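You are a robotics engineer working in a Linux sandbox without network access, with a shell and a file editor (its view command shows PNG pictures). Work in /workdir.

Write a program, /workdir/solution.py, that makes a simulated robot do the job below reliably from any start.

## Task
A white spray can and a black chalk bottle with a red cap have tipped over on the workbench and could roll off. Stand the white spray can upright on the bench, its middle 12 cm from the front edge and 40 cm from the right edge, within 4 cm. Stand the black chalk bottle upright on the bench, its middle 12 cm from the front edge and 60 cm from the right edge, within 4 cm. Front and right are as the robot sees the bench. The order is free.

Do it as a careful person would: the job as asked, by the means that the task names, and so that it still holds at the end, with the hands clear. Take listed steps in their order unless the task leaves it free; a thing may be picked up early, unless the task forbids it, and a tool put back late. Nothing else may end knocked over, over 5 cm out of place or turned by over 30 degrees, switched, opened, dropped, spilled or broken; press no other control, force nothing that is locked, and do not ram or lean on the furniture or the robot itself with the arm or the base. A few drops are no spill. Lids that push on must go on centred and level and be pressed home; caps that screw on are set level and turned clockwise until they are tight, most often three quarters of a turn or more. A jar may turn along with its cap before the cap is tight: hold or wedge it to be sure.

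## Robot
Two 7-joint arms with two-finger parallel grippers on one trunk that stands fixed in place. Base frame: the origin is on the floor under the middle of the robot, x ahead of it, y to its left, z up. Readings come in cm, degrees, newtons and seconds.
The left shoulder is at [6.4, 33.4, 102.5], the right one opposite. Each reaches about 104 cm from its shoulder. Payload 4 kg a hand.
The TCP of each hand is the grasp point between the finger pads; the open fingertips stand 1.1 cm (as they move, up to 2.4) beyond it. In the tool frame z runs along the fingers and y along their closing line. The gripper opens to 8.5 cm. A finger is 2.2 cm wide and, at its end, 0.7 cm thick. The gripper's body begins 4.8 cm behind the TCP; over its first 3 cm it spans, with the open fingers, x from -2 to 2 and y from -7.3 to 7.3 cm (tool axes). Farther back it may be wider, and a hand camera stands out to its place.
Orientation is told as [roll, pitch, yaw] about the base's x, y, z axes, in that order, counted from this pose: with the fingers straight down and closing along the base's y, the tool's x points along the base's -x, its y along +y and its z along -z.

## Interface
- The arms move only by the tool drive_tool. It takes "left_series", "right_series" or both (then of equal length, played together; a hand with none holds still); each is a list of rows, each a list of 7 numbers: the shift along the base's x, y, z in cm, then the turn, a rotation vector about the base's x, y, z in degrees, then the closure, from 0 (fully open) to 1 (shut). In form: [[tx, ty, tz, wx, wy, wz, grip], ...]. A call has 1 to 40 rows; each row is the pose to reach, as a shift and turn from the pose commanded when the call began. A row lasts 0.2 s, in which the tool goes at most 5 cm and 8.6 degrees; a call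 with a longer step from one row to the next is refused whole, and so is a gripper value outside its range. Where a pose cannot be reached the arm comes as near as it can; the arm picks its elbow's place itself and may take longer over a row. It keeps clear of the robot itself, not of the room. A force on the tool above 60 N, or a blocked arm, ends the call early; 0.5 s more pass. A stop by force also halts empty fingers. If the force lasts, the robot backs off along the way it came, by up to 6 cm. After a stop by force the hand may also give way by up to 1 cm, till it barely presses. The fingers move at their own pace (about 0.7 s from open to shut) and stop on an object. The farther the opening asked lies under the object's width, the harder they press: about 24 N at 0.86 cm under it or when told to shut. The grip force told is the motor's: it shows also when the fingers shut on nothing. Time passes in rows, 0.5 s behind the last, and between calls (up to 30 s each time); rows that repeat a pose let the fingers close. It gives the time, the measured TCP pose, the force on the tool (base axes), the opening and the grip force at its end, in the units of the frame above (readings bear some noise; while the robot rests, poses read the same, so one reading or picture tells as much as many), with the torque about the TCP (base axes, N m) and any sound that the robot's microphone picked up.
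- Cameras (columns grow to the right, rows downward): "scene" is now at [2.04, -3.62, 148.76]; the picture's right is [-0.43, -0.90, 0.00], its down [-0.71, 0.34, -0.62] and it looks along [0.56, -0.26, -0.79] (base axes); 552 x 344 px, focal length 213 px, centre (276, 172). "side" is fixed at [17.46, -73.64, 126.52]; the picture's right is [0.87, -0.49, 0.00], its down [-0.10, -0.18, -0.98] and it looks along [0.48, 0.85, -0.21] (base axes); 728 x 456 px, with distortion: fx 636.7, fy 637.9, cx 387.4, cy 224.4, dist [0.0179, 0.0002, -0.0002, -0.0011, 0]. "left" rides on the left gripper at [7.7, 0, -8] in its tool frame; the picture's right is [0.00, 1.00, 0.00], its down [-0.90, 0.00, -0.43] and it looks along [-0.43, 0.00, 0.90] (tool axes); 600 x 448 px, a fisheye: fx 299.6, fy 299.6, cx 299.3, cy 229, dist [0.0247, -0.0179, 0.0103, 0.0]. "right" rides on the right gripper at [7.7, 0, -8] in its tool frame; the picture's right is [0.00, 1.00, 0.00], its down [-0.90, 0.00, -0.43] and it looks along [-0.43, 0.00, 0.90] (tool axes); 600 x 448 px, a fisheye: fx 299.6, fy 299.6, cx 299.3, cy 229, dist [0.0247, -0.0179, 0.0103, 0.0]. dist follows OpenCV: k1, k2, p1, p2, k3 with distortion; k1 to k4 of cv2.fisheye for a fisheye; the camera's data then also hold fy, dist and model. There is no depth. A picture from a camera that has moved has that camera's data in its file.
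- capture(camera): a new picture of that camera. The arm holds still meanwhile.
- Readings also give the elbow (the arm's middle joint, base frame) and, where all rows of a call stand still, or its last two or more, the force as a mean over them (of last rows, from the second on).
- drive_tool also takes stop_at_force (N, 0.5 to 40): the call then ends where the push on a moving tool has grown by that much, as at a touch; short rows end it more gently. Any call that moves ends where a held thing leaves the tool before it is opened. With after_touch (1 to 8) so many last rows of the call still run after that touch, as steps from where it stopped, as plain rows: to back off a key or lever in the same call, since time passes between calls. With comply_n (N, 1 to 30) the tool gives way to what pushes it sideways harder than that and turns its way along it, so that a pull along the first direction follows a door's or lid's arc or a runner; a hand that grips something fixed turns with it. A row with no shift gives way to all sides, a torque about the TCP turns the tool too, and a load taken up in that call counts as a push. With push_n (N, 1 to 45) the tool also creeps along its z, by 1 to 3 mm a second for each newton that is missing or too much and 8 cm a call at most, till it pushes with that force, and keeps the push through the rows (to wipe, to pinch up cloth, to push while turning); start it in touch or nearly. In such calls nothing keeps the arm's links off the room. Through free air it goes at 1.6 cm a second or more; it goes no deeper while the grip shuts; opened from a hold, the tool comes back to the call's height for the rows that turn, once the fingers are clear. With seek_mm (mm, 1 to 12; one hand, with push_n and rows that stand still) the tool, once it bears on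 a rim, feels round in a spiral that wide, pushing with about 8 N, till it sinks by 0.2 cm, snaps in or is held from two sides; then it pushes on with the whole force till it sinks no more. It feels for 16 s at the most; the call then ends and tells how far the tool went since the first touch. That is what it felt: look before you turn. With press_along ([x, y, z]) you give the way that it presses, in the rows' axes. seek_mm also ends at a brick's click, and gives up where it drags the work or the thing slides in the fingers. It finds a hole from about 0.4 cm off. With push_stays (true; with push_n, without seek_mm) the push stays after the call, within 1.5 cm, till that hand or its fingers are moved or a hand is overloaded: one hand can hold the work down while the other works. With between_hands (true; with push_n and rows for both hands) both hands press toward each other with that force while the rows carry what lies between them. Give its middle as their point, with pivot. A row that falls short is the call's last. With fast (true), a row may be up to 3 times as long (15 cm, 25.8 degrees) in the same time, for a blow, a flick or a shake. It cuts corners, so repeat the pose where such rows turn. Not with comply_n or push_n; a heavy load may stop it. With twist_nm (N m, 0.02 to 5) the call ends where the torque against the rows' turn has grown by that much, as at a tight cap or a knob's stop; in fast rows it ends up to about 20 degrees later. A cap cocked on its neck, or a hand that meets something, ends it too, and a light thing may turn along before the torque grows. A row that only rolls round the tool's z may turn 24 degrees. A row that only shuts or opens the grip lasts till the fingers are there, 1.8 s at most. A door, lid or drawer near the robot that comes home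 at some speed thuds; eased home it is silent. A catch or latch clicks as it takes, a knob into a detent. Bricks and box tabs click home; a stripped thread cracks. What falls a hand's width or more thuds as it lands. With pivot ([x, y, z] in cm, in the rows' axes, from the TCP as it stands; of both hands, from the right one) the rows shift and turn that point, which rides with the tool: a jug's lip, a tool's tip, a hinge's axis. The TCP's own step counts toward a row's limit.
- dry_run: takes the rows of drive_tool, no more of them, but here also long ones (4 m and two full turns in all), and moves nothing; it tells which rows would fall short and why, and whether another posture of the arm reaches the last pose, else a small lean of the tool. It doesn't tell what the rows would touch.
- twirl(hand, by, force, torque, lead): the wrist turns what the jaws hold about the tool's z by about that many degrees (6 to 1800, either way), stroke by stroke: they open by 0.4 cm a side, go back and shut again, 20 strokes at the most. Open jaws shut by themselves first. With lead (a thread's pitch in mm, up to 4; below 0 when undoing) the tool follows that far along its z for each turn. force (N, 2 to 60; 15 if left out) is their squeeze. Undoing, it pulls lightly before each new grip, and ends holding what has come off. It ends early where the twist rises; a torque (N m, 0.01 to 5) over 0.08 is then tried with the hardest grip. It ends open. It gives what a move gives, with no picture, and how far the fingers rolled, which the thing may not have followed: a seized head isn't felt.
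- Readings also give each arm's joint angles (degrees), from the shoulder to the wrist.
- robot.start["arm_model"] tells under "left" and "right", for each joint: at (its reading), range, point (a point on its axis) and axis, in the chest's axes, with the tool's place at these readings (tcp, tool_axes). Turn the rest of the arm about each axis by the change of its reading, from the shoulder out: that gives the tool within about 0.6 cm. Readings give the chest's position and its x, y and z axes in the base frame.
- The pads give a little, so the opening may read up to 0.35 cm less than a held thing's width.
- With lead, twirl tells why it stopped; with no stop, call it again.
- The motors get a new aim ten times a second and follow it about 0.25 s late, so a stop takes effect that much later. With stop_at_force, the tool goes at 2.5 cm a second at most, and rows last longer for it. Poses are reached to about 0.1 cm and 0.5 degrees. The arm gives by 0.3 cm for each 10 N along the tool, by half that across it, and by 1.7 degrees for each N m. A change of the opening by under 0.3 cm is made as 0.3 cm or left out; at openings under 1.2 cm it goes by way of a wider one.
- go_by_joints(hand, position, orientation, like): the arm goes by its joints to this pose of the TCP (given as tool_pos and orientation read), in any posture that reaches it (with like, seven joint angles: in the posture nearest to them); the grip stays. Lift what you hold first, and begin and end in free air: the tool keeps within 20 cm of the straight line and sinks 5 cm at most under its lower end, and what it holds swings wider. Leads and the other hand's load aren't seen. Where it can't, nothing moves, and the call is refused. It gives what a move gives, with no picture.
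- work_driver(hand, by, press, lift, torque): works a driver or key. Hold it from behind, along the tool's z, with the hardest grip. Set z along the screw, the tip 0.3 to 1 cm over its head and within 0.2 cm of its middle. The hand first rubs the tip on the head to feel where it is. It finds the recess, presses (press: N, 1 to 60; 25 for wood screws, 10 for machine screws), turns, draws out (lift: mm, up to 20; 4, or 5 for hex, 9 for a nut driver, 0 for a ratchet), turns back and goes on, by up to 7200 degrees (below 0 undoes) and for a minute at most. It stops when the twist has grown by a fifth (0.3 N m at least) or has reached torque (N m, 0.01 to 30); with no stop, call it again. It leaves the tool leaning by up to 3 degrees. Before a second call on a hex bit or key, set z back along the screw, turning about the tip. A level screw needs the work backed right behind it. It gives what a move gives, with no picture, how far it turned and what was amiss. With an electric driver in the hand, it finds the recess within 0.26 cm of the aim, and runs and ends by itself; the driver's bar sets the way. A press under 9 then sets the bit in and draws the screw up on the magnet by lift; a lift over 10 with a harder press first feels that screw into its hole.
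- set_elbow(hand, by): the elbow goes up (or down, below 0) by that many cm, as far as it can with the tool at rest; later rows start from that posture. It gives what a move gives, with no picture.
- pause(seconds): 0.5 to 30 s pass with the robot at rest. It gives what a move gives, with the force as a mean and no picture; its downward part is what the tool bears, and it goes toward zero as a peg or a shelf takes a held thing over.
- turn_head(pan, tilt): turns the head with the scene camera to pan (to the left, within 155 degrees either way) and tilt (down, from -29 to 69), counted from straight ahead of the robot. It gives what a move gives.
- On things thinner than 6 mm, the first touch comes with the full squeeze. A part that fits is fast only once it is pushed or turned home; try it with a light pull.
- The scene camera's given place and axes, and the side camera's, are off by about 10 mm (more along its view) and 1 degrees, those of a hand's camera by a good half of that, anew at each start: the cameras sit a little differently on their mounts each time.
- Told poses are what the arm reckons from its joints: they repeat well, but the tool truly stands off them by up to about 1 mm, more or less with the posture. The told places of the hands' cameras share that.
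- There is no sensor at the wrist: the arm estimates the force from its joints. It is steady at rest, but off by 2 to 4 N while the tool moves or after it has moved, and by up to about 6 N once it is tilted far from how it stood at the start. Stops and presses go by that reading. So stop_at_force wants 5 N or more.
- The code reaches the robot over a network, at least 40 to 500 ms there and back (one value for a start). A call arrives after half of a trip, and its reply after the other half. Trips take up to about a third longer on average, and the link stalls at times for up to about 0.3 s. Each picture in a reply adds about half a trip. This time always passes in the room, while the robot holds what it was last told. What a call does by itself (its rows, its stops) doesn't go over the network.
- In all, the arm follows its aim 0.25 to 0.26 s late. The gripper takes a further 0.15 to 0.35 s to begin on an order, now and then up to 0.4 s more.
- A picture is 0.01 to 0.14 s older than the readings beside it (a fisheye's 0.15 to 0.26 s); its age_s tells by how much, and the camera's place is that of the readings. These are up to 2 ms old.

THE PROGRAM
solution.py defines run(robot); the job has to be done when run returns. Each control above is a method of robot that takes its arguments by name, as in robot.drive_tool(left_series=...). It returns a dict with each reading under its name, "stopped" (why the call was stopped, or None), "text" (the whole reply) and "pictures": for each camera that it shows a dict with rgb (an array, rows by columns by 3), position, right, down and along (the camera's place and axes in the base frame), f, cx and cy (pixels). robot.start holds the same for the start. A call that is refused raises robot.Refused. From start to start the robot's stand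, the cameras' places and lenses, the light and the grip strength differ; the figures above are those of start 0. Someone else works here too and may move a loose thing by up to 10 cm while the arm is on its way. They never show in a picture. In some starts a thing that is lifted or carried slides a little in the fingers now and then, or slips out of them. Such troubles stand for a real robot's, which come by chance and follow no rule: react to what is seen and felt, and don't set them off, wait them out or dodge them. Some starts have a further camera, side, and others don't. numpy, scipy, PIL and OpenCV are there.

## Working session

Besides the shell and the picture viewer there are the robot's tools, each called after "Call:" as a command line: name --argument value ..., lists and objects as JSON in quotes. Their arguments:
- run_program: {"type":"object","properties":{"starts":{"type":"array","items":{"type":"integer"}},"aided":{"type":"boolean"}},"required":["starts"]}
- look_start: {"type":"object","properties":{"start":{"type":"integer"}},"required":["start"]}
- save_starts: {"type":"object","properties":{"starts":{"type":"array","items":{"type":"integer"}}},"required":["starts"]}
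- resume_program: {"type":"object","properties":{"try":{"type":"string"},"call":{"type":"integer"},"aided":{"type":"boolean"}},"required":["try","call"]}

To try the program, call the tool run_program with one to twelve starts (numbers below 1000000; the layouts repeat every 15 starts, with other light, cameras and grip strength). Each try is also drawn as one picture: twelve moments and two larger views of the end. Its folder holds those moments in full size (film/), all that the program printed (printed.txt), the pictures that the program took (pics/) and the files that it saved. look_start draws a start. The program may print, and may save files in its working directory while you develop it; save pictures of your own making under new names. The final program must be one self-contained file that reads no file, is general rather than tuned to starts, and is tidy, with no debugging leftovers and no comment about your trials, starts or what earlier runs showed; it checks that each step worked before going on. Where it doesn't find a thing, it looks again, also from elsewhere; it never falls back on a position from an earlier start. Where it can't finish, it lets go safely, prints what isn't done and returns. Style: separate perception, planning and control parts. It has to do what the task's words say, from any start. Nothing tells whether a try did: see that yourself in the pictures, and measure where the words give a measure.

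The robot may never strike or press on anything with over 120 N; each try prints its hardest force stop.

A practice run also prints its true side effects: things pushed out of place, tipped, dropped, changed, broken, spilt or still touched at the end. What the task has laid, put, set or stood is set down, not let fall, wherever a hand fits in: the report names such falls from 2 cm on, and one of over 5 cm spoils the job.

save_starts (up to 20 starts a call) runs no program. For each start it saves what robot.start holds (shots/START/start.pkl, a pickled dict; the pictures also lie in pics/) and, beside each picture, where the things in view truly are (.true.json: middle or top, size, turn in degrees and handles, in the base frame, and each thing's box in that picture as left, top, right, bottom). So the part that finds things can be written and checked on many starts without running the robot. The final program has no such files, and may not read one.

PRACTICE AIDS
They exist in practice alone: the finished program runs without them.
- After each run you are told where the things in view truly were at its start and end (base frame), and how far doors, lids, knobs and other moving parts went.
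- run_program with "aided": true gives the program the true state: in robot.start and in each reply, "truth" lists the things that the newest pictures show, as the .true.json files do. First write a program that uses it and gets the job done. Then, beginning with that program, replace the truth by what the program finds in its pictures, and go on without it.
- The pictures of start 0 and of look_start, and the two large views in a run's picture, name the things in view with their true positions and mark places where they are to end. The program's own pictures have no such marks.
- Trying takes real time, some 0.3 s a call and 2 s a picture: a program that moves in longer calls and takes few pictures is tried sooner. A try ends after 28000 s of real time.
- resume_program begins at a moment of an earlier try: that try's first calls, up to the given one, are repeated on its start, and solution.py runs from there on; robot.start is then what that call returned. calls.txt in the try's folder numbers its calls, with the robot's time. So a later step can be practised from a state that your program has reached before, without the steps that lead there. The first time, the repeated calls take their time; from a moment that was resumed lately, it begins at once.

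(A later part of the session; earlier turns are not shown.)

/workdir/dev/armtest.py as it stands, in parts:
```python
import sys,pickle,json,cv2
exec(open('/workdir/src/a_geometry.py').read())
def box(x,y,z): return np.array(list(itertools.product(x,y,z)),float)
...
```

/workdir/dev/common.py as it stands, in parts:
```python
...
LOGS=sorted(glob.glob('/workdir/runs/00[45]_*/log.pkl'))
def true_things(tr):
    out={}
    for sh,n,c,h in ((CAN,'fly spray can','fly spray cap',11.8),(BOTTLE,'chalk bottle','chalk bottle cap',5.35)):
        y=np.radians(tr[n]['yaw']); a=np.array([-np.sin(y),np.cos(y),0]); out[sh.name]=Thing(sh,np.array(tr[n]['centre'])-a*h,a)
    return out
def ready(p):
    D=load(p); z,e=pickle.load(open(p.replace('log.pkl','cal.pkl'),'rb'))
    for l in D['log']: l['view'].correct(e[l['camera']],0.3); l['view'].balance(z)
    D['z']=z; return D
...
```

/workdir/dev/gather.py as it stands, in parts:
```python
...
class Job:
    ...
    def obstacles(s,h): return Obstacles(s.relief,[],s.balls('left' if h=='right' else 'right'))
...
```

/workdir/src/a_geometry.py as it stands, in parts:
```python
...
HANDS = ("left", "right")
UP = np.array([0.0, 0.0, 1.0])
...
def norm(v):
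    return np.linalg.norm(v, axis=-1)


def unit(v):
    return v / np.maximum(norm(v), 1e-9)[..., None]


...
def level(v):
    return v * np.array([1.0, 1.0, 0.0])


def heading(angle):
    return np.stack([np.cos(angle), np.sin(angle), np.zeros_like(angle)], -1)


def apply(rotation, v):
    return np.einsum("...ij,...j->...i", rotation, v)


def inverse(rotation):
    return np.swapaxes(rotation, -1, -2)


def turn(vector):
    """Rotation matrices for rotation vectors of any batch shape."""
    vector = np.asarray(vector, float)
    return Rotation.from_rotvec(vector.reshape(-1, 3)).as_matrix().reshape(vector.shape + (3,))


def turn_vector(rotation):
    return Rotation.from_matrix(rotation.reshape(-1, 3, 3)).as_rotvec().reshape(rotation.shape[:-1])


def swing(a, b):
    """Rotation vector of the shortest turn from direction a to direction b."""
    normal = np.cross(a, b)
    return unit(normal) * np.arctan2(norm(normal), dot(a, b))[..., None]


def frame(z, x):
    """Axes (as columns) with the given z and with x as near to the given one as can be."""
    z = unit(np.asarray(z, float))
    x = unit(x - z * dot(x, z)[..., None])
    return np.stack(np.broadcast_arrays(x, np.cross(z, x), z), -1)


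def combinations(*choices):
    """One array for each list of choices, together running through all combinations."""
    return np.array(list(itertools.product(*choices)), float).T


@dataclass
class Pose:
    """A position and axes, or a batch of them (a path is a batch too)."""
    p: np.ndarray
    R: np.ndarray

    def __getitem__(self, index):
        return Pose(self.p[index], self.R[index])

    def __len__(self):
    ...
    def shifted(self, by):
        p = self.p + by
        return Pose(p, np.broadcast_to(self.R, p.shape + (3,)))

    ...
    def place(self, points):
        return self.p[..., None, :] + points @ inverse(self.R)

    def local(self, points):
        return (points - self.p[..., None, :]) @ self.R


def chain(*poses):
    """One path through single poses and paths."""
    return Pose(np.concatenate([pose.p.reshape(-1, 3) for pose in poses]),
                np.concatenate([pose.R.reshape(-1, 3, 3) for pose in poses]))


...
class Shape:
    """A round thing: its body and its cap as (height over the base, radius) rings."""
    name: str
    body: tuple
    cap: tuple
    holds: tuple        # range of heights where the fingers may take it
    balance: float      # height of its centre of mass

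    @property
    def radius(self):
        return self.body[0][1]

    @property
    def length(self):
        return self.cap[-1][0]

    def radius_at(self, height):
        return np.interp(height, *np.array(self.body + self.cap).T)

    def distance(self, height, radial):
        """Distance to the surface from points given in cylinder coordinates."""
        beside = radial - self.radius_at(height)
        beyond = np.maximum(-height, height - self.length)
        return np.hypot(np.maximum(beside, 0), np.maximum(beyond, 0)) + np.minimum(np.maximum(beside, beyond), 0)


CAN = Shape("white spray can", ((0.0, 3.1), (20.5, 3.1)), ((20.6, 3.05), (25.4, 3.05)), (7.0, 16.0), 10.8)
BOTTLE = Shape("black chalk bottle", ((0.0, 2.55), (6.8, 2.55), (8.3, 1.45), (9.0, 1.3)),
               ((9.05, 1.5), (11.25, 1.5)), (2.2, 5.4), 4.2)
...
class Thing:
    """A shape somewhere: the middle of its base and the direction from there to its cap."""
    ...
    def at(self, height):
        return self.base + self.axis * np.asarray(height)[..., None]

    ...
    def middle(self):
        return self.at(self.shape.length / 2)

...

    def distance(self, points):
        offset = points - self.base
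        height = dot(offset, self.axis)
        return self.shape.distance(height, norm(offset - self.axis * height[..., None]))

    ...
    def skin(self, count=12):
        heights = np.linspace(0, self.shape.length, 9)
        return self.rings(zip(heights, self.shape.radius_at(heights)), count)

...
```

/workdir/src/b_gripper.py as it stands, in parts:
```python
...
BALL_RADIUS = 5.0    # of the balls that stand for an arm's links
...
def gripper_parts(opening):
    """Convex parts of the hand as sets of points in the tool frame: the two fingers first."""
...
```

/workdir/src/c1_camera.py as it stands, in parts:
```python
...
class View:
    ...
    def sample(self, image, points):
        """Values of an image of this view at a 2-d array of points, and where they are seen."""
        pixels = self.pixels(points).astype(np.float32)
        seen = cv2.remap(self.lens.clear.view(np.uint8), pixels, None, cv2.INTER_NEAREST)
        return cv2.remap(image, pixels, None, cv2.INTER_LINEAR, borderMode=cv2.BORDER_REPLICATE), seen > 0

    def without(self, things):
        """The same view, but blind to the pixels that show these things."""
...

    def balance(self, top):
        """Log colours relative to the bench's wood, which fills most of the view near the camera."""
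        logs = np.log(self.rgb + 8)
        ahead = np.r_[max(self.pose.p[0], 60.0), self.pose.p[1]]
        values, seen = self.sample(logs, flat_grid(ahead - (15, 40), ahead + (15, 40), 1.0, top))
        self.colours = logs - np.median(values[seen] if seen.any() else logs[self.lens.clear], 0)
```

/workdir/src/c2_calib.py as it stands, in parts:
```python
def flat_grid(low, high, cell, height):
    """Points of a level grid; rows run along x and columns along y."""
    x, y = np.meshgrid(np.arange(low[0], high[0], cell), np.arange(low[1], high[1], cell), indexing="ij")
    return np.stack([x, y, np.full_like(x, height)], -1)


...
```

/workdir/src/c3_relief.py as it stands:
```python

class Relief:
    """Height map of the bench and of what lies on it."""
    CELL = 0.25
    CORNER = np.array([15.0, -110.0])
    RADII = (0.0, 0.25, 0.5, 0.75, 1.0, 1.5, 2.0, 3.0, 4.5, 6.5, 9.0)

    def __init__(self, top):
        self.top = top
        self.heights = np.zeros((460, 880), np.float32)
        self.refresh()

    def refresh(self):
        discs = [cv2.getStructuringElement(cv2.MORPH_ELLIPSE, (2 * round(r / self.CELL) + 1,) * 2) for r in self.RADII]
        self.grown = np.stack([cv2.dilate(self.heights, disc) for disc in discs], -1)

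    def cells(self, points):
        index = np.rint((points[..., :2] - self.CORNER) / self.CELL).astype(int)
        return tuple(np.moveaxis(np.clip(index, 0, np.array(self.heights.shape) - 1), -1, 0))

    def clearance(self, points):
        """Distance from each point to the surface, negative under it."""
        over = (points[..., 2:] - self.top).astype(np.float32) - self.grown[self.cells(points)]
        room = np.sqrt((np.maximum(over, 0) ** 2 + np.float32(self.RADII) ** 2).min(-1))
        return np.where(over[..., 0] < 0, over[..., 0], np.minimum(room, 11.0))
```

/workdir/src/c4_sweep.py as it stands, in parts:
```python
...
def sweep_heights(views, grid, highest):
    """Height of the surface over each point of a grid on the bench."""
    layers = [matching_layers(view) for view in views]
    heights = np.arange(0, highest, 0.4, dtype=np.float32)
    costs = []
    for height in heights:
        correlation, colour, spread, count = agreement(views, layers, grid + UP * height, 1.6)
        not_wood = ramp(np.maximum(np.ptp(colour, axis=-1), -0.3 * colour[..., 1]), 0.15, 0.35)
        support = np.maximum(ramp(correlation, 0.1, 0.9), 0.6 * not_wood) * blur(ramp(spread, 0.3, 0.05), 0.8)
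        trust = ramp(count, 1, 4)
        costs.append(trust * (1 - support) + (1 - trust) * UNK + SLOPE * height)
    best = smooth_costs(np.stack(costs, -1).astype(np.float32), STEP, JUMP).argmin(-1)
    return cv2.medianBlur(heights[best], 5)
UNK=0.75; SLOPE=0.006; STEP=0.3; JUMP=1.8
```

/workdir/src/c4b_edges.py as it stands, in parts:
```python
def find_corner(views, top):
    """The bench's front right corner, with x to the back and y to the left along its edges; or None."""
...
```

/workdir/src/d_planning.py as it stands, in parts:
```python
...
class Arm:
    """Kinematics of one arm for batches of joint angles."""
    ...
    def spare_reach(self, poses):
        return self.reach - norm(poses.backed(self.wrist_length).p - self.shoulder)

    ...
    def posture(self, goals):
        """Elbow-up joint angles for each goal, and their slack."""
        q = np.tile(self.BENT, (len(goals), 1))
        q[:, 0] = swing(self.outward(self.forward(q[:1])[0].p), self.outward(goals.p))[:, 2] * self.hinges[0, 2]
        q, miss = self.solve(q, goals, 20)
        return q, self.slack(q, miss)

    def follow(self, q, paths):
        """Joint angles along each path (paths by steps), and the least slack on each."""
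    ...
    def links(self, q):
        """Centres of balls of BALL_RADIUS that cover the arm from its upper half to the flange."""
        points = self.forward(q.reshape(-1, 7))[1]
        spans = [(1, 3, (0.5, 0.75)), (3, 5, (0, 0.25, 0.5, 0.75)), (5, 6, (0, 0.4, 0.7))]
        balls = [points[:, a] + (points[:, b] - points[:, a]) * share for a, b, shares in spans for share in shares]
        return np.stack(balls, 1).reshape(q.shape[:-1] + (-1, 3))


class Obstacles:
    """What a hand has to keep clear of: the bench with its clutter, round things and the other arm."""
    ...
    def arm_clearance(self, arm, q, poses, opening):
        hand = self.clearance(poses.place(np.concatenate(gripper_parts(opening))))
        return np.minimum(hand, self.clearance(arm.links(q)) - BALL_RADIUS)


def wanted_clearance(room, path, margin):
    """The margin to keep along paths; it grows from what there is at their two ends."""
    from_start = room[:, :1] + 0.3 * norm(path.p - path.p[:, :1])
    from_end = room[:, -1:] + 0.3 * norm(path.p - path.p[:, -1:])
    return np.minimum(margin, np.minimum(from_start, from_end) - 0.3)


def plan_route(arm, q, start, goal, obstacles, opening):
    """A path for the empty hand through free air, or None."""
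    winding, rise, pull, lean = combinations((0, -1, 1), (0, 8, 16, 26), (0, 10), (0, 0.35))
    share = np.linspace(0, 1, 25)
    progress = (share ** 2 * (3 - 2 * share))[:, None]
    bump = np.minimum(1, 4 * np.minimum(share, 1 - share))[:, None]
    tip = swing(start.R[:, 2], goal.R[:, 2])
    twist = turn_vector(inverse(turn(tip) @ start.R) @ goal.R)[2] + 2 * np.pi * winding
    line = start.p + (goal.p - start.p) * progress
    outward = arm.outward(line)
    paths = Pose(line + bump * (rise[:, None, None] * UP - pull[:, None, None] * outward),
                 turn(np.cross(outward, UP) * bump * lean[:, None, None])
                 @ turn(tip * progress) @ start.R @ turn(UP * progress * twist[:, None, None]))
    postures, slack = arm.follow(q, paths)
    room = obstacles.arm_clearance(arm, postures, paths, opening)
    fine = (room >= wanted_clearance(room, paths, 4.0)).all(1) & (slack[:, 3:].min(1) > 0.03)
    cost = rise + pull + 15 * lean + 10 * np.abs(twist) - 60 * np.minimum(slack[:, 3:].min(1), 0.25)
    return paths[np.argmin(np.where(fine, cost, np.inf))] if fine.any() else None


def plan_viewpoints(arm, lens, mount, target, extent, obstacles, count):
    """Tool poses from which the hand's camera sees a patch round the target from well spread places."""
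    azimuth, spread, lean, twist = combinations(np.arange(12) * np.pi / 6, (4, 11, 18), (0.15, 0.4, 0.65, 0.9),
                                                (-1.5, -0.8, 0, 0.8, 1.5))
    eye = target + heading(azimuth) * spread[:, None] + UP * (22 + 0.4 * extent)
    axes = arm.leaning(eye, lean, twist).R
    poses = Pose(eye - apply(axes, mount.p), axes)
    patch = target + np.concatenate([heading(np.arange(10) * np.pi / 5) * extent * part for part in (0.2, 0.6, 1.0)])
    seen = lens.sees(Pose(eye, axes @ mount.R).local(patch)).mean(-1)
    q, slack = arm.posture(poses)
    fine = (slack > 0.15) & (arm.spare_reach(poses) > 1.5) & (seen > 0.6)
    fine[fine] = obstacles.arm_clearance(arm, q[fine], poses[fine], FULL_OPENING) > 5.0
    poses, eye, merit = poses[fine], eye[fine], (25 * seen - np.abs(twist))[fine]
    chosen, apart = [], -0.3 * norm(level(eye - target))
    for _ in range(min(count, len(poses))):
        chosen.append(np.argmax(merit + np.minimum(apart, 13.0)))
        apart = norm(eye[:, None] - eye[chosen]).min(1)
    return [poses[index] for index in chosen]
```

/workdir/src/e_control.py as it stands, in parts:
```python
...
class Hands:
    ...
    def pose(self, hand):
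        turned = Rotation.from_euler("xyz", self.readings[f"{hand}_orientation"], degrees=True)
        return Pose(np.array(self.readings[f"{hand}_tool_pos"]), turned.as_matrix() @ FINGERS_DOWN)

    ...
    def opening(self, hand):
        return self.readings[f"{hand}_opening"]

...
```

```bash
cd /workdir; python - <<'EOF'
s=open('src/c1_camera.py').read()
i=s.index('    def balance(self, top):')
s=s[:i]+'''    def balance(self, top, wood=None):
        """Log colours relative to the bench's wood, which fills most of the view near the camera."""
        logs = np.log(self.rgb + 8)
        ahead = np.r_[max(self.pose.p[0], 60.0), self.pose.p[1]]
        values, seen = self.sample(logs, flat_grid(ahead - (15, 40), ahead + (15, 40), 1.0, top))
        if wood is not None:
            seen &= np.ptp(values - wood, axis=-1) < 0.15
            values, seen = np.concatenate([values[seen], np.tile(wood, (30, 1))]), slice(None)
        self.wood = np.median(values[seen], 0)
        self.colours = (logs - self.wood).astype(np.float32)
'''
open('src/c1_camera.py','w').write(s)

s=open('src/c4_sweep.py').read()
s=s.replace("* UNK + SLOPE *","* 0.75 + 0.006 *").replace("STEP, JUMP)","0.3, 1.8)").replace("UNK=0.75; SLOPE=0.006; STEP=0.3; JUMP=1.8\n","")
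open('src/c4_sweep.py','w').write(s)

open('src/c4c_relief.py','w').write('''

class Relief:
    """Height map of the bench and of the clutter on it, without the things to be stood up."""
    CELL = 0.25
    RADII = (0.0, 0.25, 0.5, 0.75, 1.0, 1.5, 2.0, 3.0, 4.5, 6.5, 9.0)

    def __init__(self, top):
        self.top = top
        self.grid = flat_grid((15, -110), (130, 110), self.CELL, top)
        self.heights = np.zeros(self.grid.shape[:2], np.float32)
        self.refresh()

    def disc(self, radius):
        return cv2.getStructuringElement(cv2.MORPH_ELLIPSE, (2 * round(radius / self.CELL) + 1,) * 2)

    def refresh(self):
        self.grown = np.stack([cv2.dilate(self.heights, self.disc(radius)) for radius in self.RADII], -1)

    def cells(self, points):
        index = np.rint((points[..., :2] - self.grid[0, 0, :2]) / self.CELL).astype(int)
        return tuple(np.moveaxis(np.clip(index, 0, np.array(self.heights.shape) - 1), -1, 0))

    def survey(self, views, corner):
        """Map the whole bench coarsely. Tall clutter may overhang, so it is taken as taller and wider."""
        heights = sweep_heights(views, self.grid[::2, ::2], 28.0).repeat(2, 0).repeat(2, 1)
        heights *= (corner.local(self.grid)[..., :2] > 1.5).all(-1)
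        tall = cv2.dilate(cv2.erode(np.uint8(heights > 9), self.disc(2.0)), self.disc(6.0))
        self.heights = np.maximum(heights, 26.0 * tall).astype(np.float32)
        self.refresh()

    def refine(self, views, thing, corner):
        """Map the low clutter next to a thing finely."""
        (top_row, bottom_row), (left, right) = self.cells(thing.middle + np.array([[-22.0], [22.0]]))
        patch = np.s_[top_row:bottom_row, left:right]
        grid, old = self.grid[patch], self.heights[patch]
        new = sweep_heights(views, grid, 9.0) * (corner.local(grid)[..., :2] > 1.5).all(-1)
        self.heights[patch] = np.where((thing.distance(grid) < 7.0) & (old < 20.0), new, old)
        self.refresh()

    def clearance(self, points):
        """Distance from each point to the surface, negative under it."""
        over = (points[..., 2:] - self.top).astype(np.float32) - self.grown[self.cells(points)]
        room = np.sqrt((np.maximum(over, 0) ** 2 + np.float32(self.RADII) ** 2).min(-1))
        return np.where(over[..., 0] < 0, over[..., 0], np.minimum(room, 11.0))

    def headroom(self, points):
        """How high each point is over the highest clutter within 2 cm of it."""
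        return points[..., 2] - self.top - self.grown[..., self.RADII.index(2.0)][self.cells(points)]
''')
import os; os.remove('src/c3_relief.py')

s=open('src/d_planning.py').read()
i=s.index('def plan_route'); j=s.index('def plan_viewpoints')
s=s[:i]+'''def curved_paths(arm, start, goal, winding, rise, pull, lean):
    """Paths between poses, and their twists about the tool. Midway they bulge up, in and lean outward."""
    share = np.linspace(0, 1, 25)
    progress = (share ** 2 * (3 - 2 * share))[:, None]
    bump = np.minimum(1, 4 * np.minimum(share, 1 - share))[:, None]
    tip = swing(start.R[..., 2], goal.R[..., 2])
    twist = turn_vector(inverse(turn(tip) @ start.R) @ goal.R)[..., 2] + 2 * np.pi * winding
    line = start.p[..., None, :] + (goal.p - start.p)[..., None, :] * progress
    outward = arm.outward(line)
    axes = (turn(np.cross(outward, UP) * bump * lean[:, None, None]) @ turn(tip[..., None, :] * progress)
            @ start.R[..., None, :, :] @ turn(UP * progress * twist[:, None, None]))
    return Pose(line + bump * (rise[:, None, None] * UP - pull[:, None, None] * outward), axes), twist


def plan_route(arm, q, start, goal, obstacles, opening):
    """A path for the empty hand through free air, or None."""
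    winding, rise, pull, lean = combinations((0, -1, 1), (0, 8, 16, 26), (0, 10), (0, 0.35))
    paths, twist = curved_paths(arm, start, goal, winding, rise, pull, lean)
    postures, slack = arm.follow(q, paths)
    room = obstacles.arm_clearance(arm, postures, paths, opening)
    fine = (room >= wanted_clearance(room, paths, 4.0)).all(1) & (slack[:, 3:].min(1) > 0.03)
    cost = rise + pull + 15 * lean + 10 * np.abs(twist) - 60 * np.minimum(slack[:, 3:].min(1), 0.25)
    return paths[np.argmin(np.where(fine, cost, np.inf))] if fine.any() else None


'''+s[j:]
open('src/d_planning.py','w').write(s)

s=open('src/a_geometry.py').read()
s=s.replace('''    def distance(self, points):
        offset = points - self.base''','''    @property
    def lies(self):
        return abs(self.axis[2]) < 0.7

    def distance(self, points):
        offset = points - self.base''')
s=s.replace('''def combinations(*choices):''','''def shortfall(value, wanted):
    """The square of the share by which a value stays under what is wanted."""
    return np.maximum(1 - value / wanted, 0) ** 2


def combinations(*choices):''')
s=s.replace('''def chain(*poses):''','''@dataclass
class Batch:
    """Base of records whose fields are all arrays or poses with one entry for each candidate."""

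    def __getitem__(self, index):
        return type(self)(*(field[index] for field in vars(self).values()))


def chain(*poses):''')
open('src/a_geometry.py','w').write(s)

open('src/d2_moves.py','w').write('''

APPROACH = 10.0    # length of the hand's straight way to a thing and away from it
HOVER = 3.0        # height of a carried thing over its place before it is set down


@dataclass
class Grasps(Batch):
    pose: Pose
    q: np.ndarray
    opening: np.ndarray
    cost: np.ndarray


@dataclass
class Move:
    """How one hand takes a thing and brings it over its target."""
    hand: str
    opening: float
    grasp: Pose
    carry: Pose
    target: Thing
    cost: float


def comfort_cost(arm, poses, slack):
    return 3 * shortfall(arm.spare_reach(poses), 4.0) + 3 * shortfall(slack, 0.35)


def hand_cost(obstacles, poses, width, opening):
    """Cost of how near the hand gets to obstacles as it comes to these poses and works its fingers there."""
    shut, wide = gripper_parts(width), gripper_parts(opening)
    fingers = np.concatenate(shut[:2] + [part - UP * back for part in wide[:2] for back in (0, 1.5)])
    body = np.concatenate([part - UP * back for part in wide[2:] for back in (0, APPROACH / 2)])
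    lowest = poses.place(np.concatenate(shut))[..., 2].min(-1) - obstacles.relief.top
    finger_room, body_room = obstacles.clearance(poses.place(fingers)), obstacles.clearance(poses.place(body))
    cost = 4 * shortfall(np.maximum(finger_room, -0.5), 1.0) + 5 * shortfall(body_room, 2.5)
    return np.where((lowest > 0.3) & (body_room > 0.4), cost, np.inf)


def plan_grasps(arm, thing, obstacles):
    """The best few grasps across the thing's body for each slant of the hand along it."""
    shape, width = thing.shape, 2 * thing.shape.radius
    rolls = np.radians(np.arange(-21, 22, 7) if thing.lies else np.arange(0, 360, 20))
    roll, slant, side, height, stand_off = combinations(
        rolls, np.radians(np.arange(-45, 53, 7.5)), (1, -1), np.linspace(*shape.holds, 5), (0.3, 0.7, 1.1))
    radial = heading(roll) @ frame(thing.axis, UP if thing.lies else heading(0.0)).T
    along = -radial * np.cos(slant)[:, None] - thing.axis * np.sin(slant)[:, None]
    poses = Pose(thing.at(height) + radial * stand_off[:, None], frame(along, side[:, None] * thing.axis))
    index = np.flatnonzero(arm.spare_reach(poses) > 0.7)
    index = index[thing.distance(poses[index].place(np.concatenate(gripper_parts(width)[4:]))).min(-1) > 0.35]
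    openings = width + np.array([1.1, 2.2])
    costs = np.stack([hand_cost(obstacles, poses[index], width, opening) for opening in openings]) + [[0.6], [0.0]]
    index, costs = index[np.isfinite(costs.min(0))], costs[:, np.isfinite(costs.min(0))]
    q, slack = arm.posture(poses[index])
    cost = (costs.min(0) + comfort_cost(arm, poses[index], slack) + 0.8 * stand_off[index] ** 2
            + 8 * ((height[index] - shape.balance) / (shape.length / 2)) ** 2)
    order = np.flatnonzero((slack > 0.08) & (obstacles.clearance(arm.links(q)) > BALL_RADIUS + 1.5))
    order = order[np.argsort(cost[order])]
    kind = (slant + 10 * side + (0 if thing.lies else 100 * roll))[index[order]]
    rank = np.tril(kind[:, None] == kind).sum(1)
    return Grasps(poses[index], q, openings[costs.argmin(0)], cost)[order[rank <= (6 if thing.lies else 1)][:150]]


def placing_poses(grasp, thing, target):
    """Tool poses (spins by grasps) that bring the held thing to the target, spun about its own axis."""
    held = Pose(thing.base, frame(thing.axis, -grasp.R[..., 2]))
    if target.lies:
        spins, zero = np.radians([-10, 0, 10]), UP
    else:
        spins, zero = np.radians(np.arange(0, 360, 15)), turn(swing(thing.axis, target.axis)) @ held.R[0, :, 0]
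    rotation = (frame(target.axis, zero) @ turn(UP * spins[:, None]))[:, None] @ inverse(held.R)
    return Pose(target.base + apply(rotation, grasp.p - thing.base), rotation @ grasp.R)


def plan_carries(hand, arm, grasps, thing, targets, obstacles, lift):
    """Moves, cheapest first, that lift the thing from one of the grasps and carry it over one of the targets."""
    width, count = 2 * thing.shape.radius, len(grasps.cost)
    if not count or not targets:
        return []
    options = [placing_poses(grasps.pose, thing, target) for target, _ in targets]
    places = chain(*options)
    goal = np.concatenate([np.full(option.p.size // 3, number) for number, option in enumerate(options)])
    grip = np.arange(len(places)) % count
    keep = arm.spare_reach(places.shifted(UP * HOVER)) > 1.0
    places, goal, grip = places[keep], goal[keep], grip[keep]
    slack = arm.posture(places)[1]
    turned = norm(turn_vector(places.R @ inverse(grasps.pose.R[grip])))
    cost = (grasps.cost[grip] + np.array([extra for _, extra in targets])[goal] + 0.5 * turned
            + comfort_cost(arm, places, slack) + hand_cost(obstacles, places, width, width + 2.2))
    order = np.flatnonzero(np.isfinite(cost) & (slack > 0.08))
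    order = order[np.argsort(cost[order])]
    order = order[np.tril((grip + count * goal)[order, None] == (grip + count * goal)[order]).sum(1) <= 4][:60]

    pick, winding, slanted, pull, lean = combinations(order, (0, -1, 1), (0, 1), (0, 9), (0, 0.3)).reshape(5, -1)
    pick = pick.astype(int)
    start, end = grasps.pose[grip[pick]], places[pick].shifted(UP * HOVER)
    lifted = start.shifted(lift * unit(UP - slanted[:, None] * 3 * level(start.R[..., 2]) * thing.lies / 3))
    paths, twist = curved_paths(arm, lifted, end, winding, 0 * pull, pull, lean)
    keep = (np.abs(twist) < 4.5) & (arm.spare_reach(paths).min(1) > 0.5)
    pick, start, end, paths = pick[keep], start[keep], end[keep], paths[keep]
    effort = (0.15 * slanted + 0.03 * pull + lean + 0.3 * np.abs(twist))[keep]
    if not len(pick):
        return []

    load = np.concatenate([start.local(thing.skin(8)), np.tile(np.concatenate(gripper_parts(width)), (len(pick), 1, 1))], 1)
    points = paths.place(load[:, None])
    share = np.linspace(0, 1, points.shape[1])
    lack = np.maximum(HOVER - 0.5 - obstacles.relief.headroom(points).min(-1), 0)
    raised = (lack[:, None] * np.exp(-(4 * (share[:, None] - share)) ** 2)).max(-1)
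    paths = paths.shifted(UP * raised[..., None])
    postures, slack = arm.follow(grasps.q[grip[pick]], paths)
    room = np.minimum(obstacles.clearance(paths.place(load[:, None])), obstacles.clearance(arm.links(postures)) - BALL_RADIUS)
    total = (cost[pick] + effort + 0.08 * raised.max(1) + 4 * shortfall(room.min(1), 2.4)
             + comfort_cost(arm, paths, slack).max(1))
    order = np.flatnonzero((slack.min(1) > 0.03) & (room.min(1) > 1.0))
    order = order[np.argsort(total[order])]
    order = order[np.sort(np.unique(pick[order], return_index=True)[1])][:12]
    return [Move(hand, grasps.opening[grip[pick[i]]], start[i],
                 chain(start[i], start[i].shifted(paths.p[i, 0] - start.p[i] - UP * raised[i, 0]), paths[i], end[i]),
                 targets[goal[pick[i]]][0], total[i]) for i in order]
''')
EOF
cat > dev/t_plan.py <<'EOF'
from common import *
def desc(m,th,arm):
    z=m.grasp.R[:,2]; r=unit(-z+th.axis*(z@th.axis)); e=m.carry[-1]
    return f"{m.hand} c{m.cost:.1f} t{np.degrees(np.arcsin(-z@th.axis)):.0f} phi{np.degrees(np.arcsin(r@np.cross(UP,th.axis))):.0f} cam{np.sign(m.grasp.R[:,0]@th.axis):.0f} s{(m.grasp.p-th.base)@th.axis:.1f} b{(m.grasp.p-th.base)@r:.1f} o{m.opening:.1f} reach{arm.spare_reach(m.grasp):.1f} endz{e.R[:,2].round(2)} top{m.carry.p[:,2].max()-88:.0f} tgt{m.target.middle.round(0)}{m.target.axis.round(1)}"
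if __name__=='__main__':
  for p in LOGS[:2]+LOGS[4:5]:
    D=ready(p); T=true_things(D['truth']); can,bot=T.values(); V=[l['view'].without(T.values()) for l in D['log']]
    corner=find_corner(V[:10],D['z']); R=Relief(D['z']); t=time.time(); R.survey(V[:10],corner); R.refine(V[10:15],can,corner); R.refine(V[15:],bot,corner); print(p,time.time()-t)
    arms={h:Arm(D['start'],h) for h in HANDS}; far=np.array([[0,0,500.]])
    gc=Thing(CAN,corner.place(np.array([[12,40,0.]]))[0],UP); gb=Thing(BOTTLE,corner.place(np.array([[12,60,0.]]))[0],UP)
    for th,other,goal in ((can,bot,gc),(bot,gc,gb)):
        O=Obstacles(R,[other],far)
        for h in HANDS:
            t=time.time(); G=plan_grasps(arms[h],th,O); t1=time.time()-t
            M=plan_carries(h,arms[h],G,th,[(goal,0)],O,5.0); print(th.shape.name,h,len(G.cost),G.cost[:3],round(t1,1),round(time.time()-t,1))
            for m in M[:3]: print('   ',desc(m,th,arms[h]))
            if th is bot and len(G.cost):
                tg=[(Thing(BOTTLE,goal.base+UP*2.55-a*5.6,a),2*abs(a[1])) for a in heading(np.arange(12)*np.pi/6)]
                t=time.time(); M=plan_carries(h,arms[h],G,th,tg,O,5.0); print('  lay',round(time.time()-t,1))
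                for m in M[:4]: print('   ',desc(m,th,arms[h]))
                for tt,_ in tg:
                  for h2 in HANDS:
                    M=plan_carries(h2,arms[h2],plan_grasps(arms[h2],tt,O),tt,[(goal,0)],O,5.0)
                    if M and p==LOGS[1]: print('   from',tt.axis,desc(M[0],tt,arms[h2]))
EOF
cd dev; time python t_plan.py
```

```text
/workdir/runs/004_start0/log.pkl 6.353387117385864
white spray can left 58 [0.1 0.1 0.1] 0.1 2.9
    left c2.2 t22 phi0 cam-1 s11.5 b0.3 o8.4 reach5.3 endz[-0.33 -0.86 -0.38] top16 tgt[ 54. -30. 101.][0. 0. 1.]
    left c2.2 t22 phi0 cam1 s11.5 b0.3 o8.4 reach5.3 endz[ 0.92 -0.1  -0.38] top15 tgt[ 54. -30. 101.][0. 0. 1.]
    left c2.2 t22 phi0 cam-1 s11.5 b0.3 o8.4 reach5.3 endz[ 0.92 -0.1  -0.38] top15 tgt[ 54. -30. 101.][0. 0. 1.]
white spray can right 110 [0.17 0.22 0.22] 0.2 1.4
    right c1.7 t30 phi7 cam-1 s11.5 b0.7 o8.4 reach6.6 endz[-0.14  0.86 -0.5 ] top16 tgt[ 54. -30. 101.][0. 0. 1.]
    right c1.7 t22 phi7 cam1 s11.5 b0.7 o8.4 reach5.9 endz[-0.14  0.91 -0.38] top16 tgt[ 54. -30. 101.][0. 0. 1.]
    right c1.8 t30 phi7 cam-1 s9.3 b0.7 o8.4 reach6.3 endz[-0.14  0.86 -0.5 ] top14 tgt[ 54. -30. 101.][0. 0. 1.]
black chalk bottle left 68 [3.11 3.11 3.17] 0.1 0.2
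  lay 1.2
    left c4.2 t-22 phi-14 cam1 s3.0 b1.1 o7.3 reach7.6 endz[ 0.38 -0.   -0.92] top9 tgt[ 54. -10.  91.][1. 0. 0.]
    left c4.4 t-7 phi-14 cam1 s2.2 b1.1 o7.3 reach3.5 endz[ 0.13 -0.   -0.99] top8 tgt[ 54. -10.  91.][1. 0. 0.]
    left c4.4 t-22 phi-14 cam1 s3.8 b1.1 o7.3 reach7.2 endz[ 0.38 -0.   -0.92] top9 tgt[ 54. -10.  91.][1. 0. 0.]
    left c4.5 t-7 phi-14 cam1 s2.2 b1.1 o7.3 reach3.5 endz[ 0.13  0.17 -0.98] top8 tgt[ 54. -10.  91.][1. 0. 0.]Traceback (most recent call last):
  File "/workdir/dev/t_plan.py", line 14, in <module>
    t=time.time(); G=plan_grasps(arms[h],th,O); t1=time.time()-t
                     ~~~~~~~~~~~^^^^^^^^^^^^^^
  File "/workdir/src/d2_moves.py", line 58, in plan_grasps
    order = np.flatnonzero((slack > 0.08) & (obstacles.clearance(arm.links(q)) > BALL_RADIUS + 1.5))
                                                                 ~~~~~~~~~^^^
  File "/workdir/src/d_planning.py", line 89, in links
    return np.stack(balls, 1).reshape(q.shape[:-1] + (-1, 3))
           ~~~~~~~~~~~~~~~~~~~~~~~~~~^^^^^^^^^^^^^^^^^^^^^^^^
ValueError: cannot reshape array of size 0 into shape (0,newaxis,3)

real	0m59.644s
user	0m53.117s
sys	0m7.305s
```

```bash
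cd /workdir; python - <<'EOF'
s=open('src/d_planning.py').read()
s=s.replace("reshape(q.shape[:-1] + (-1, 3))","reshape(q.shape[:-1] + (len(balls), 3))")
open('src/d_planning.py','w').write(s)
s=open('src/d2_moves.py').read()
s=s.replace("unit(UP - slanted[:, None] * 3 * level(start.R[..., 2]) * thing.lies / 3)","(UP - 0.7 * slanted[:, None] * level(start.R[..., 2]))").replace(".reshape(5, -1)\n    pick =","\n    pick =")
s=s.replace("""[:60]

""","""[:60]
    if not len(order):
        return []

""")
open('src/d2_moves.py','w').write(s)
EOF
cd dev; python -c "import scipy,numpy,cv2;print(scipy.__version__,numpy.__version__,cv2.__version__)"; nproc; sed -i 's/for tt,_ in tg:/for tt,_ in (tg if p==LOGS[1] else []):/' t_plan.py; time python t_plan.py
```

```text
1.16.1 2.3.5 4.12.0
2
/workdir/runs/004_start0/log.pkl 6.560882091522217
white spray can left 58 [0.1 0.1 0.1] 0.1 2.9
    left c2.2 t22 phi0 cam-1 s11.5 b0.3 o8.4 reach5.3 endz[-0.33 -0.86 -0.38] top16 tgt[ 54. -30. 101.][0. 0. 1.]
    left c2.2 t22 phi0 cam1 s11.5 b0.3 o8.4 reach5.3 endz[ 0.92 -0.1  -0.38] top15 tgt[ 54. -30. 101.][0. 0. 1.]
    left c2.2 t22 phi0 cam-1 s11.5 b0.3 o8.4 reach5.3 endz[ 0.92 -0.1  -0.38] top15 tgt[ 54. -30. 101.][0. 0. 1.]
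white spray can right 110 [0.17 0.22 0.22] 0.2 1.5
    right c1.7 t30 phi7 cam-1 s11.5 b0.7 o8.4 reach6.6 endz[-0.14  0.86 -0.5 ] top16 tgt[ 54. -30. 101.][0. 0. 1.]
    right c1.7 t22 phi7 cam1 s11.5 b0.7 o8.4 reach5.9 endz[-0.14  0.91 -0.38] top16 tgt[ 54. -30. 101.][0. 0. 1.]
    right c1.8 t30 phi7 cam-1 s9.3 b0.7 o8.4 reach6.3 endz[-0.14  0.86 -0.5 ] top14 tgt[ 54. -30. 101.][0. 0. 1.]
black chalk bottle left 68 [3.11 3.11 3.17] 0.1 0.2
  lay 1.4
    left c4.2 t-22 phi-14 cam1 s3.0 b1.1 o7.3 reach7.6 endz[ 0.38 -0.   -0.92] top9 tgt[ 54. -10.  91.][1. 0. 0.]
    left c4.4 t-22 phi-14 cam1 s3.8 b1.1 o7.3 reach7.2 endz[ 0.38 -0.   -0.92] top9 tgt[ 54. -10.  91.][1. 0. 0.]
    left c4.5 t-22 phi-14 cam1 s3.0 b1.1 o7.3 reach7.6 endz[ 0.38  0.16 -0.91] top9 tgt[ 54. -10.  91.][1. 0. 0.]
    left c4.5 t-15 phi-14 cam1 s3.0 b1.1 o7.3 reach5.4 endz[ 0.26 -0.   -0.97] top9 tgt[ 54. -10.  91.][1. 0. 0.]
black chalk bottle right 0 [] 0.0 0.0
/workdir/runs/005_start1/log.pkl 6.5442726612091064
white spray can left 66 [0.28 0.28 0.35] 0.1 2.7
    left c2.4 t30 phi-0 cam-1 s11.5 b0.3 o8.4 reach7.7 endz[ 0.86  0.14 -0.5 ] top15 tgt[ 59. -20. 101.][0. 0. 1.]
    left c2.5 t30 phi-0 cam-1 s11.5 b0.3 o8.4 reach7.7 endz[ 0.86 -0.09 -0.5 ] top15 tgt[ 59. -20. 101.][0. 0. 1.]
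    left c2.5 t22 phi0 cam1 s11.5 b0.3 o8.4 reach4.3 endz[ 0.91  0.14 -0.38] top15 tgt[ 59. -20. 101.][0. 0. 1.]
white spray can right 70 [2.29 2.29 2.59] 0.0 1.1
    right c4.0 t15 phi21 cam1 s11.5 b1.1 o8.4 reach3.0 endz[-0.3   0.92 -0.26] top16 tgt[ 59. -20. 101.][0. 0. 1.]
    right c4.1 t15 phi21 cam-1 s11.5 b1.1 o8.4 reach3.0 endz[-0.05  0.96 -0.26] top16 tgt[ 59. -20. 101.][0. 0. 1.]
    right c4.1 t15 phi21 cam1 s11.5 b1.1 o8.4 reach3.0 endz[-0.05  0.96 -0.26] top16 tgt[ 59. -20. 101.][0. 0. 1.]
black chalk bottle left 59 [3.27 3.34 3.55] 0.1 0.2
  lay 1.2
    left c4.7 t-22 phi-14 cam1 s3.8 b1.1 o7.3 reach3.8 endz[ 0.38 -0.   -0.92] top11 tgt[59.  0. 91.][1. 0. 0.]
    left c5.0 t-22 phi-14 cam1 s3.8 b1.1 o7.3 reach3.8 endz[ 0.38  0.16 -0.91] top11 tgt[59.  0. 91.][1. 0. 0.]
    left c5.0 t-22 phi-14 cam1 s2.2 b1.1 o7.3 reach4.4 endz[ 0.38 -0.   -0.92] top11 tgt[59.  0. 91.][1. 0. 0.]
    left c5.0 t-22 phi-14 cam1 s3.0 b1.1 o7.3 reach4.1 endz[ 0.38 -0.   -0.92] top11 tgt[59.  0. 91.][1. 0. 0.]
   from [1. 0. 0.] left c5.1 t15 phi7 cam1 s4.6 b1.1 o7.3 reach4.1 endz[ 0.97 -0.   -0.26] top9 tgt[59.  0. 94.][0. 0. 1.]
   from [1. 0. 0.] right c5.2 t15 phi-7 cam1 s4.6 b1.1 o7.3 reach4.1 endz[ 0.97  0.   -0.26] top9 tgt[59.  0. 94.][0. 0. 1.]
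   from [0.87 0.5  0.  ] left c2.3 t23 phi7 cam1 s4.6 b1.1 o7.3 reach5.9 endz[ 0.8   0.46 -0.38] top9 tgt[59.  0. 94.][0. 0. 1.]
   from [0.5  0.87 0.  ] left c1.4 t30 phi0 cam1 s4.6 b0.7 o7.3 reach8.0 endz[ 0.61  0.61 -0.5 ] top8 tgt[59.  0. 94.][0. 0. 1.]
   from [0.5  0.87 0.  ] right c5.9 t15 phi7 cam1 s4.6 b1.1 o7.3 reach3.5 endz[ 0.48  0.84 -0.26] top9 tgt[59.  0. 94.][0. 0. 1.]
   from [0. 1. 0.] left c1.6 t53 phi0 cam-1 s3.8 b0.7 o7.3 reach19.1 endz[ 0.43  0.43 -0.79] top8 tgt[59.  0. 94.][0. 0. 1.]
   from [0. 1. 0.] right c2.7 t23 phi7 cam1 s4.6 b1.1 o7.3 reach4.9 endz[ 0.65  0.65 -0.38] top9 tgt[59.  0. 94.][0. 0. 1.]
   from [-0.5   0.87  0.  ] left c1.9 t52 phi-0 cam-1 s3.8 b0.7 o7.3 reach29.2 endz[ 0.43  0.43 -0.79] top8 tgt[59.  0. 94.][0. 0. 1.]
   from [-0.5   0.87  0.  ] right c1.9 t52 phi-0 cam-1 s3.8 b0.7 o7.3 reach5.5 endz[ 0.43  0.43 -0.79] top8 tgt[59.  0. 94.][0. 0. 1.]
   from [-0.87  0.5   0.  ] left c2.2 t53 phi0 cam-1 s3.8 b0.7 o7.3 reach33.0 endz[ 0.43  0.43 -0.79] top8 tgt[59.  0. 94.][0. 0. 1.]
   from [-0.87  0.5   0.  ] right c2.2 t53 phi0 cam-1 s3.8 b0.7 o7.3 reach17.1 endz[ 0.43  0.43 -0.79] top8 tgt[59.  0. 94.][0. 0. 1.]
   from [-1.  0.  0.] left c1.9 t53 phi0 cam-1 s4.6 b0.7 o7.3 reach28.5 endz[-0.16 -0.59 -0.79] top8 tgt[59.  0. 94.][0. 0. 1.]
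   from [-1.  0.  0.] right c2.3 t53 phi0 cam-1 s3.8 b0.7 o7.3 reach27.8 endz[ 0.3  -0.53 -0.79] top8 tgt[59.  0. 94.][0. 0. 1.]
   from [-0.87 -0.5   0.  ] left c1.6 t53 phi-0 cam-1 s4.6 b0.7 o7.3 reach17.4 endz[-0.16 -0.59 -0.79] top8 tgt[59.  0. 94.][0. 0. 1.]
   from [-0.87 -0.5   0.  ] right c2.1 t53 phi-0 cam-1 s3.8 b0.7 o7.3 reach32.9 endz[ 0.3  -0.53 -0.79] top8 tgt[59.  0. 94.][0. 0. 1.]
   from [-0.5  -0.87  0.  ] left c1.5 t52 phi-0 cam-1 s4.6 b0.7 o7.3 reach5.5 endz[-0.16 -0.59 -0.79] top8 tgt[59.  0. 94.][0. 0. 1.]
   from [-0.5  -0.87  0.  ] right c1.9 t45 phi0 cam-1 s4.6 b0.7 o7.3 reach27.2 endz[ 0.35 -0.61 -0.71] top8 tgt[59.  0. 94.][0. 0. 1.]
   from [-0. -1.  0.] left c2.4 t23 phi-7 cam1 s4.6 b1.1 o7.3 reach5.1 endz[ 0.24 -0.89 -0.38] top9 tgt[59.  0. 94.][0. 0. 1.]
   from [-0. -1.  0.] right c2.1 t22 phi0 cam1 s4.6 b0.7 o7.3 reach13.4 endz[ 0.65 -0.65 -0.38] top8 tgt[59.  0. 94.][0. 0. 1.]
   from [ 0.5  -0.87  0.  ] left c5.6 t15 phi-7 cam1 s4.6 b1.1 o7.3 reach3.7 endz[ 0.48 -0.84 -0.26] top9 tgt[59.  0. 94.][0. 0. 1.]
   from [ 0.5  -0.87  0.  ] right c1.5 t30 phi0 cam1 s3.8 b0.7 o7.3 reach8.1 endz[ 0.43 -0.75 -0.5 ] top8 tgt[59.  0. 94.][0. 0. 1.]
   from [ 0.87 -0.5   0.  ] right c2.3 t23 phi-7 cam1 s4.6 b1.1 o7.3 reach5.8 endz[ 0.8  -0.46 -0.38] top9 tgt[59.  0. 94.][0. 0. 1.]
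black chalk bottle right 0 [] 0.0 0.0
/workdir/runs/005_start2/log.pkl 6.482111692428589
white spray can left 54 [0.1  0.14 0.14] 0.1 2.8
    left c2.1 t30 phi-0 cam-1 s11.5 b0.3 o8.4 reach6.1 endz[ 0.86  0.14 -0.5 ] top15 tgt[ 59. -25. 101.][0. 0. 1.]
    left c2.2 t30 phi7 cam-1 s11.5 b0.3 o8.4 reach7.7 endz[ 0.86  0.14 -0.5 ] top15 tgt[ 59. -25. 101.][0. 0. 1.]
    left c2.2 t30 phi-0 cam-1 s11.5 b0.3 o8.4 reach6.1 endz[ 0.86 -0.09 -0.5 ] top15 tgt[ 59. -25. 101.][0. 0. 1.]
white spray can right 90 [0.72 0.72 0.76] 0.1 1.2
    right c2.2 t0 phi21 cam1 s11.5 b0.7 o8.4 reach4.1 endz[-0.05  1.   -0.  ] top16 tgt[ 59. -25. 101.][0. 0. 1.]
    right c2.3 t0 phi21 cam1 s11.5 b0.7 o8.4 reach4.1 endz[ 0.21  0.98 -0.  ] top16 tgt[ 59. -25. 101.][0. 0. 1.]
    right c2.4 t0 phi21 cam1 s11.5 b0.7 o8.4 reach4.1 endz[ 0.45  0.89 -0.  ] top16 tgt[ 59. -25. 101.][0. 0. 1.]
black chalk bottle left 63 [3.2  3.2  3.27] 0.1 0.2
  lay 1.2
    left c4.4 t-22 phi-14 cam1 s2.2 b1.1 o7.3 reach3.9 endz[ 0.38 -0.   -0.92] top9 tgt[59. -5. 90.][1. 0. 0.]
    left c4.7 t-22 phi-14 cam1 s2.2 b1.1 o7.3 reach3.9 endz[ 0.38  0.16 -0.91] top9 tgt[59. -5. 90.][1. 0. 0.]
    left c4.7 t-22 phi-14 cam1 s2.2 b1.1 o7.3 reach3.9 endz[ 0.38 -0.16 -0.91] top9 tgt[59. -5. 90.][1. 0. 0.]
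    left c4.7 t-30 phi-14 cam1 s2.2 b1.1 o7.3 reach5.5 endz[ 0.5  -0.   -0.87] top9 tgt[59. -5. 90.][1. 0. 0.]
black chalk bottle right 0 [] 0.0 0.0
real	1m28.148s
user	1m21.095s
sys	0m9.008s
```

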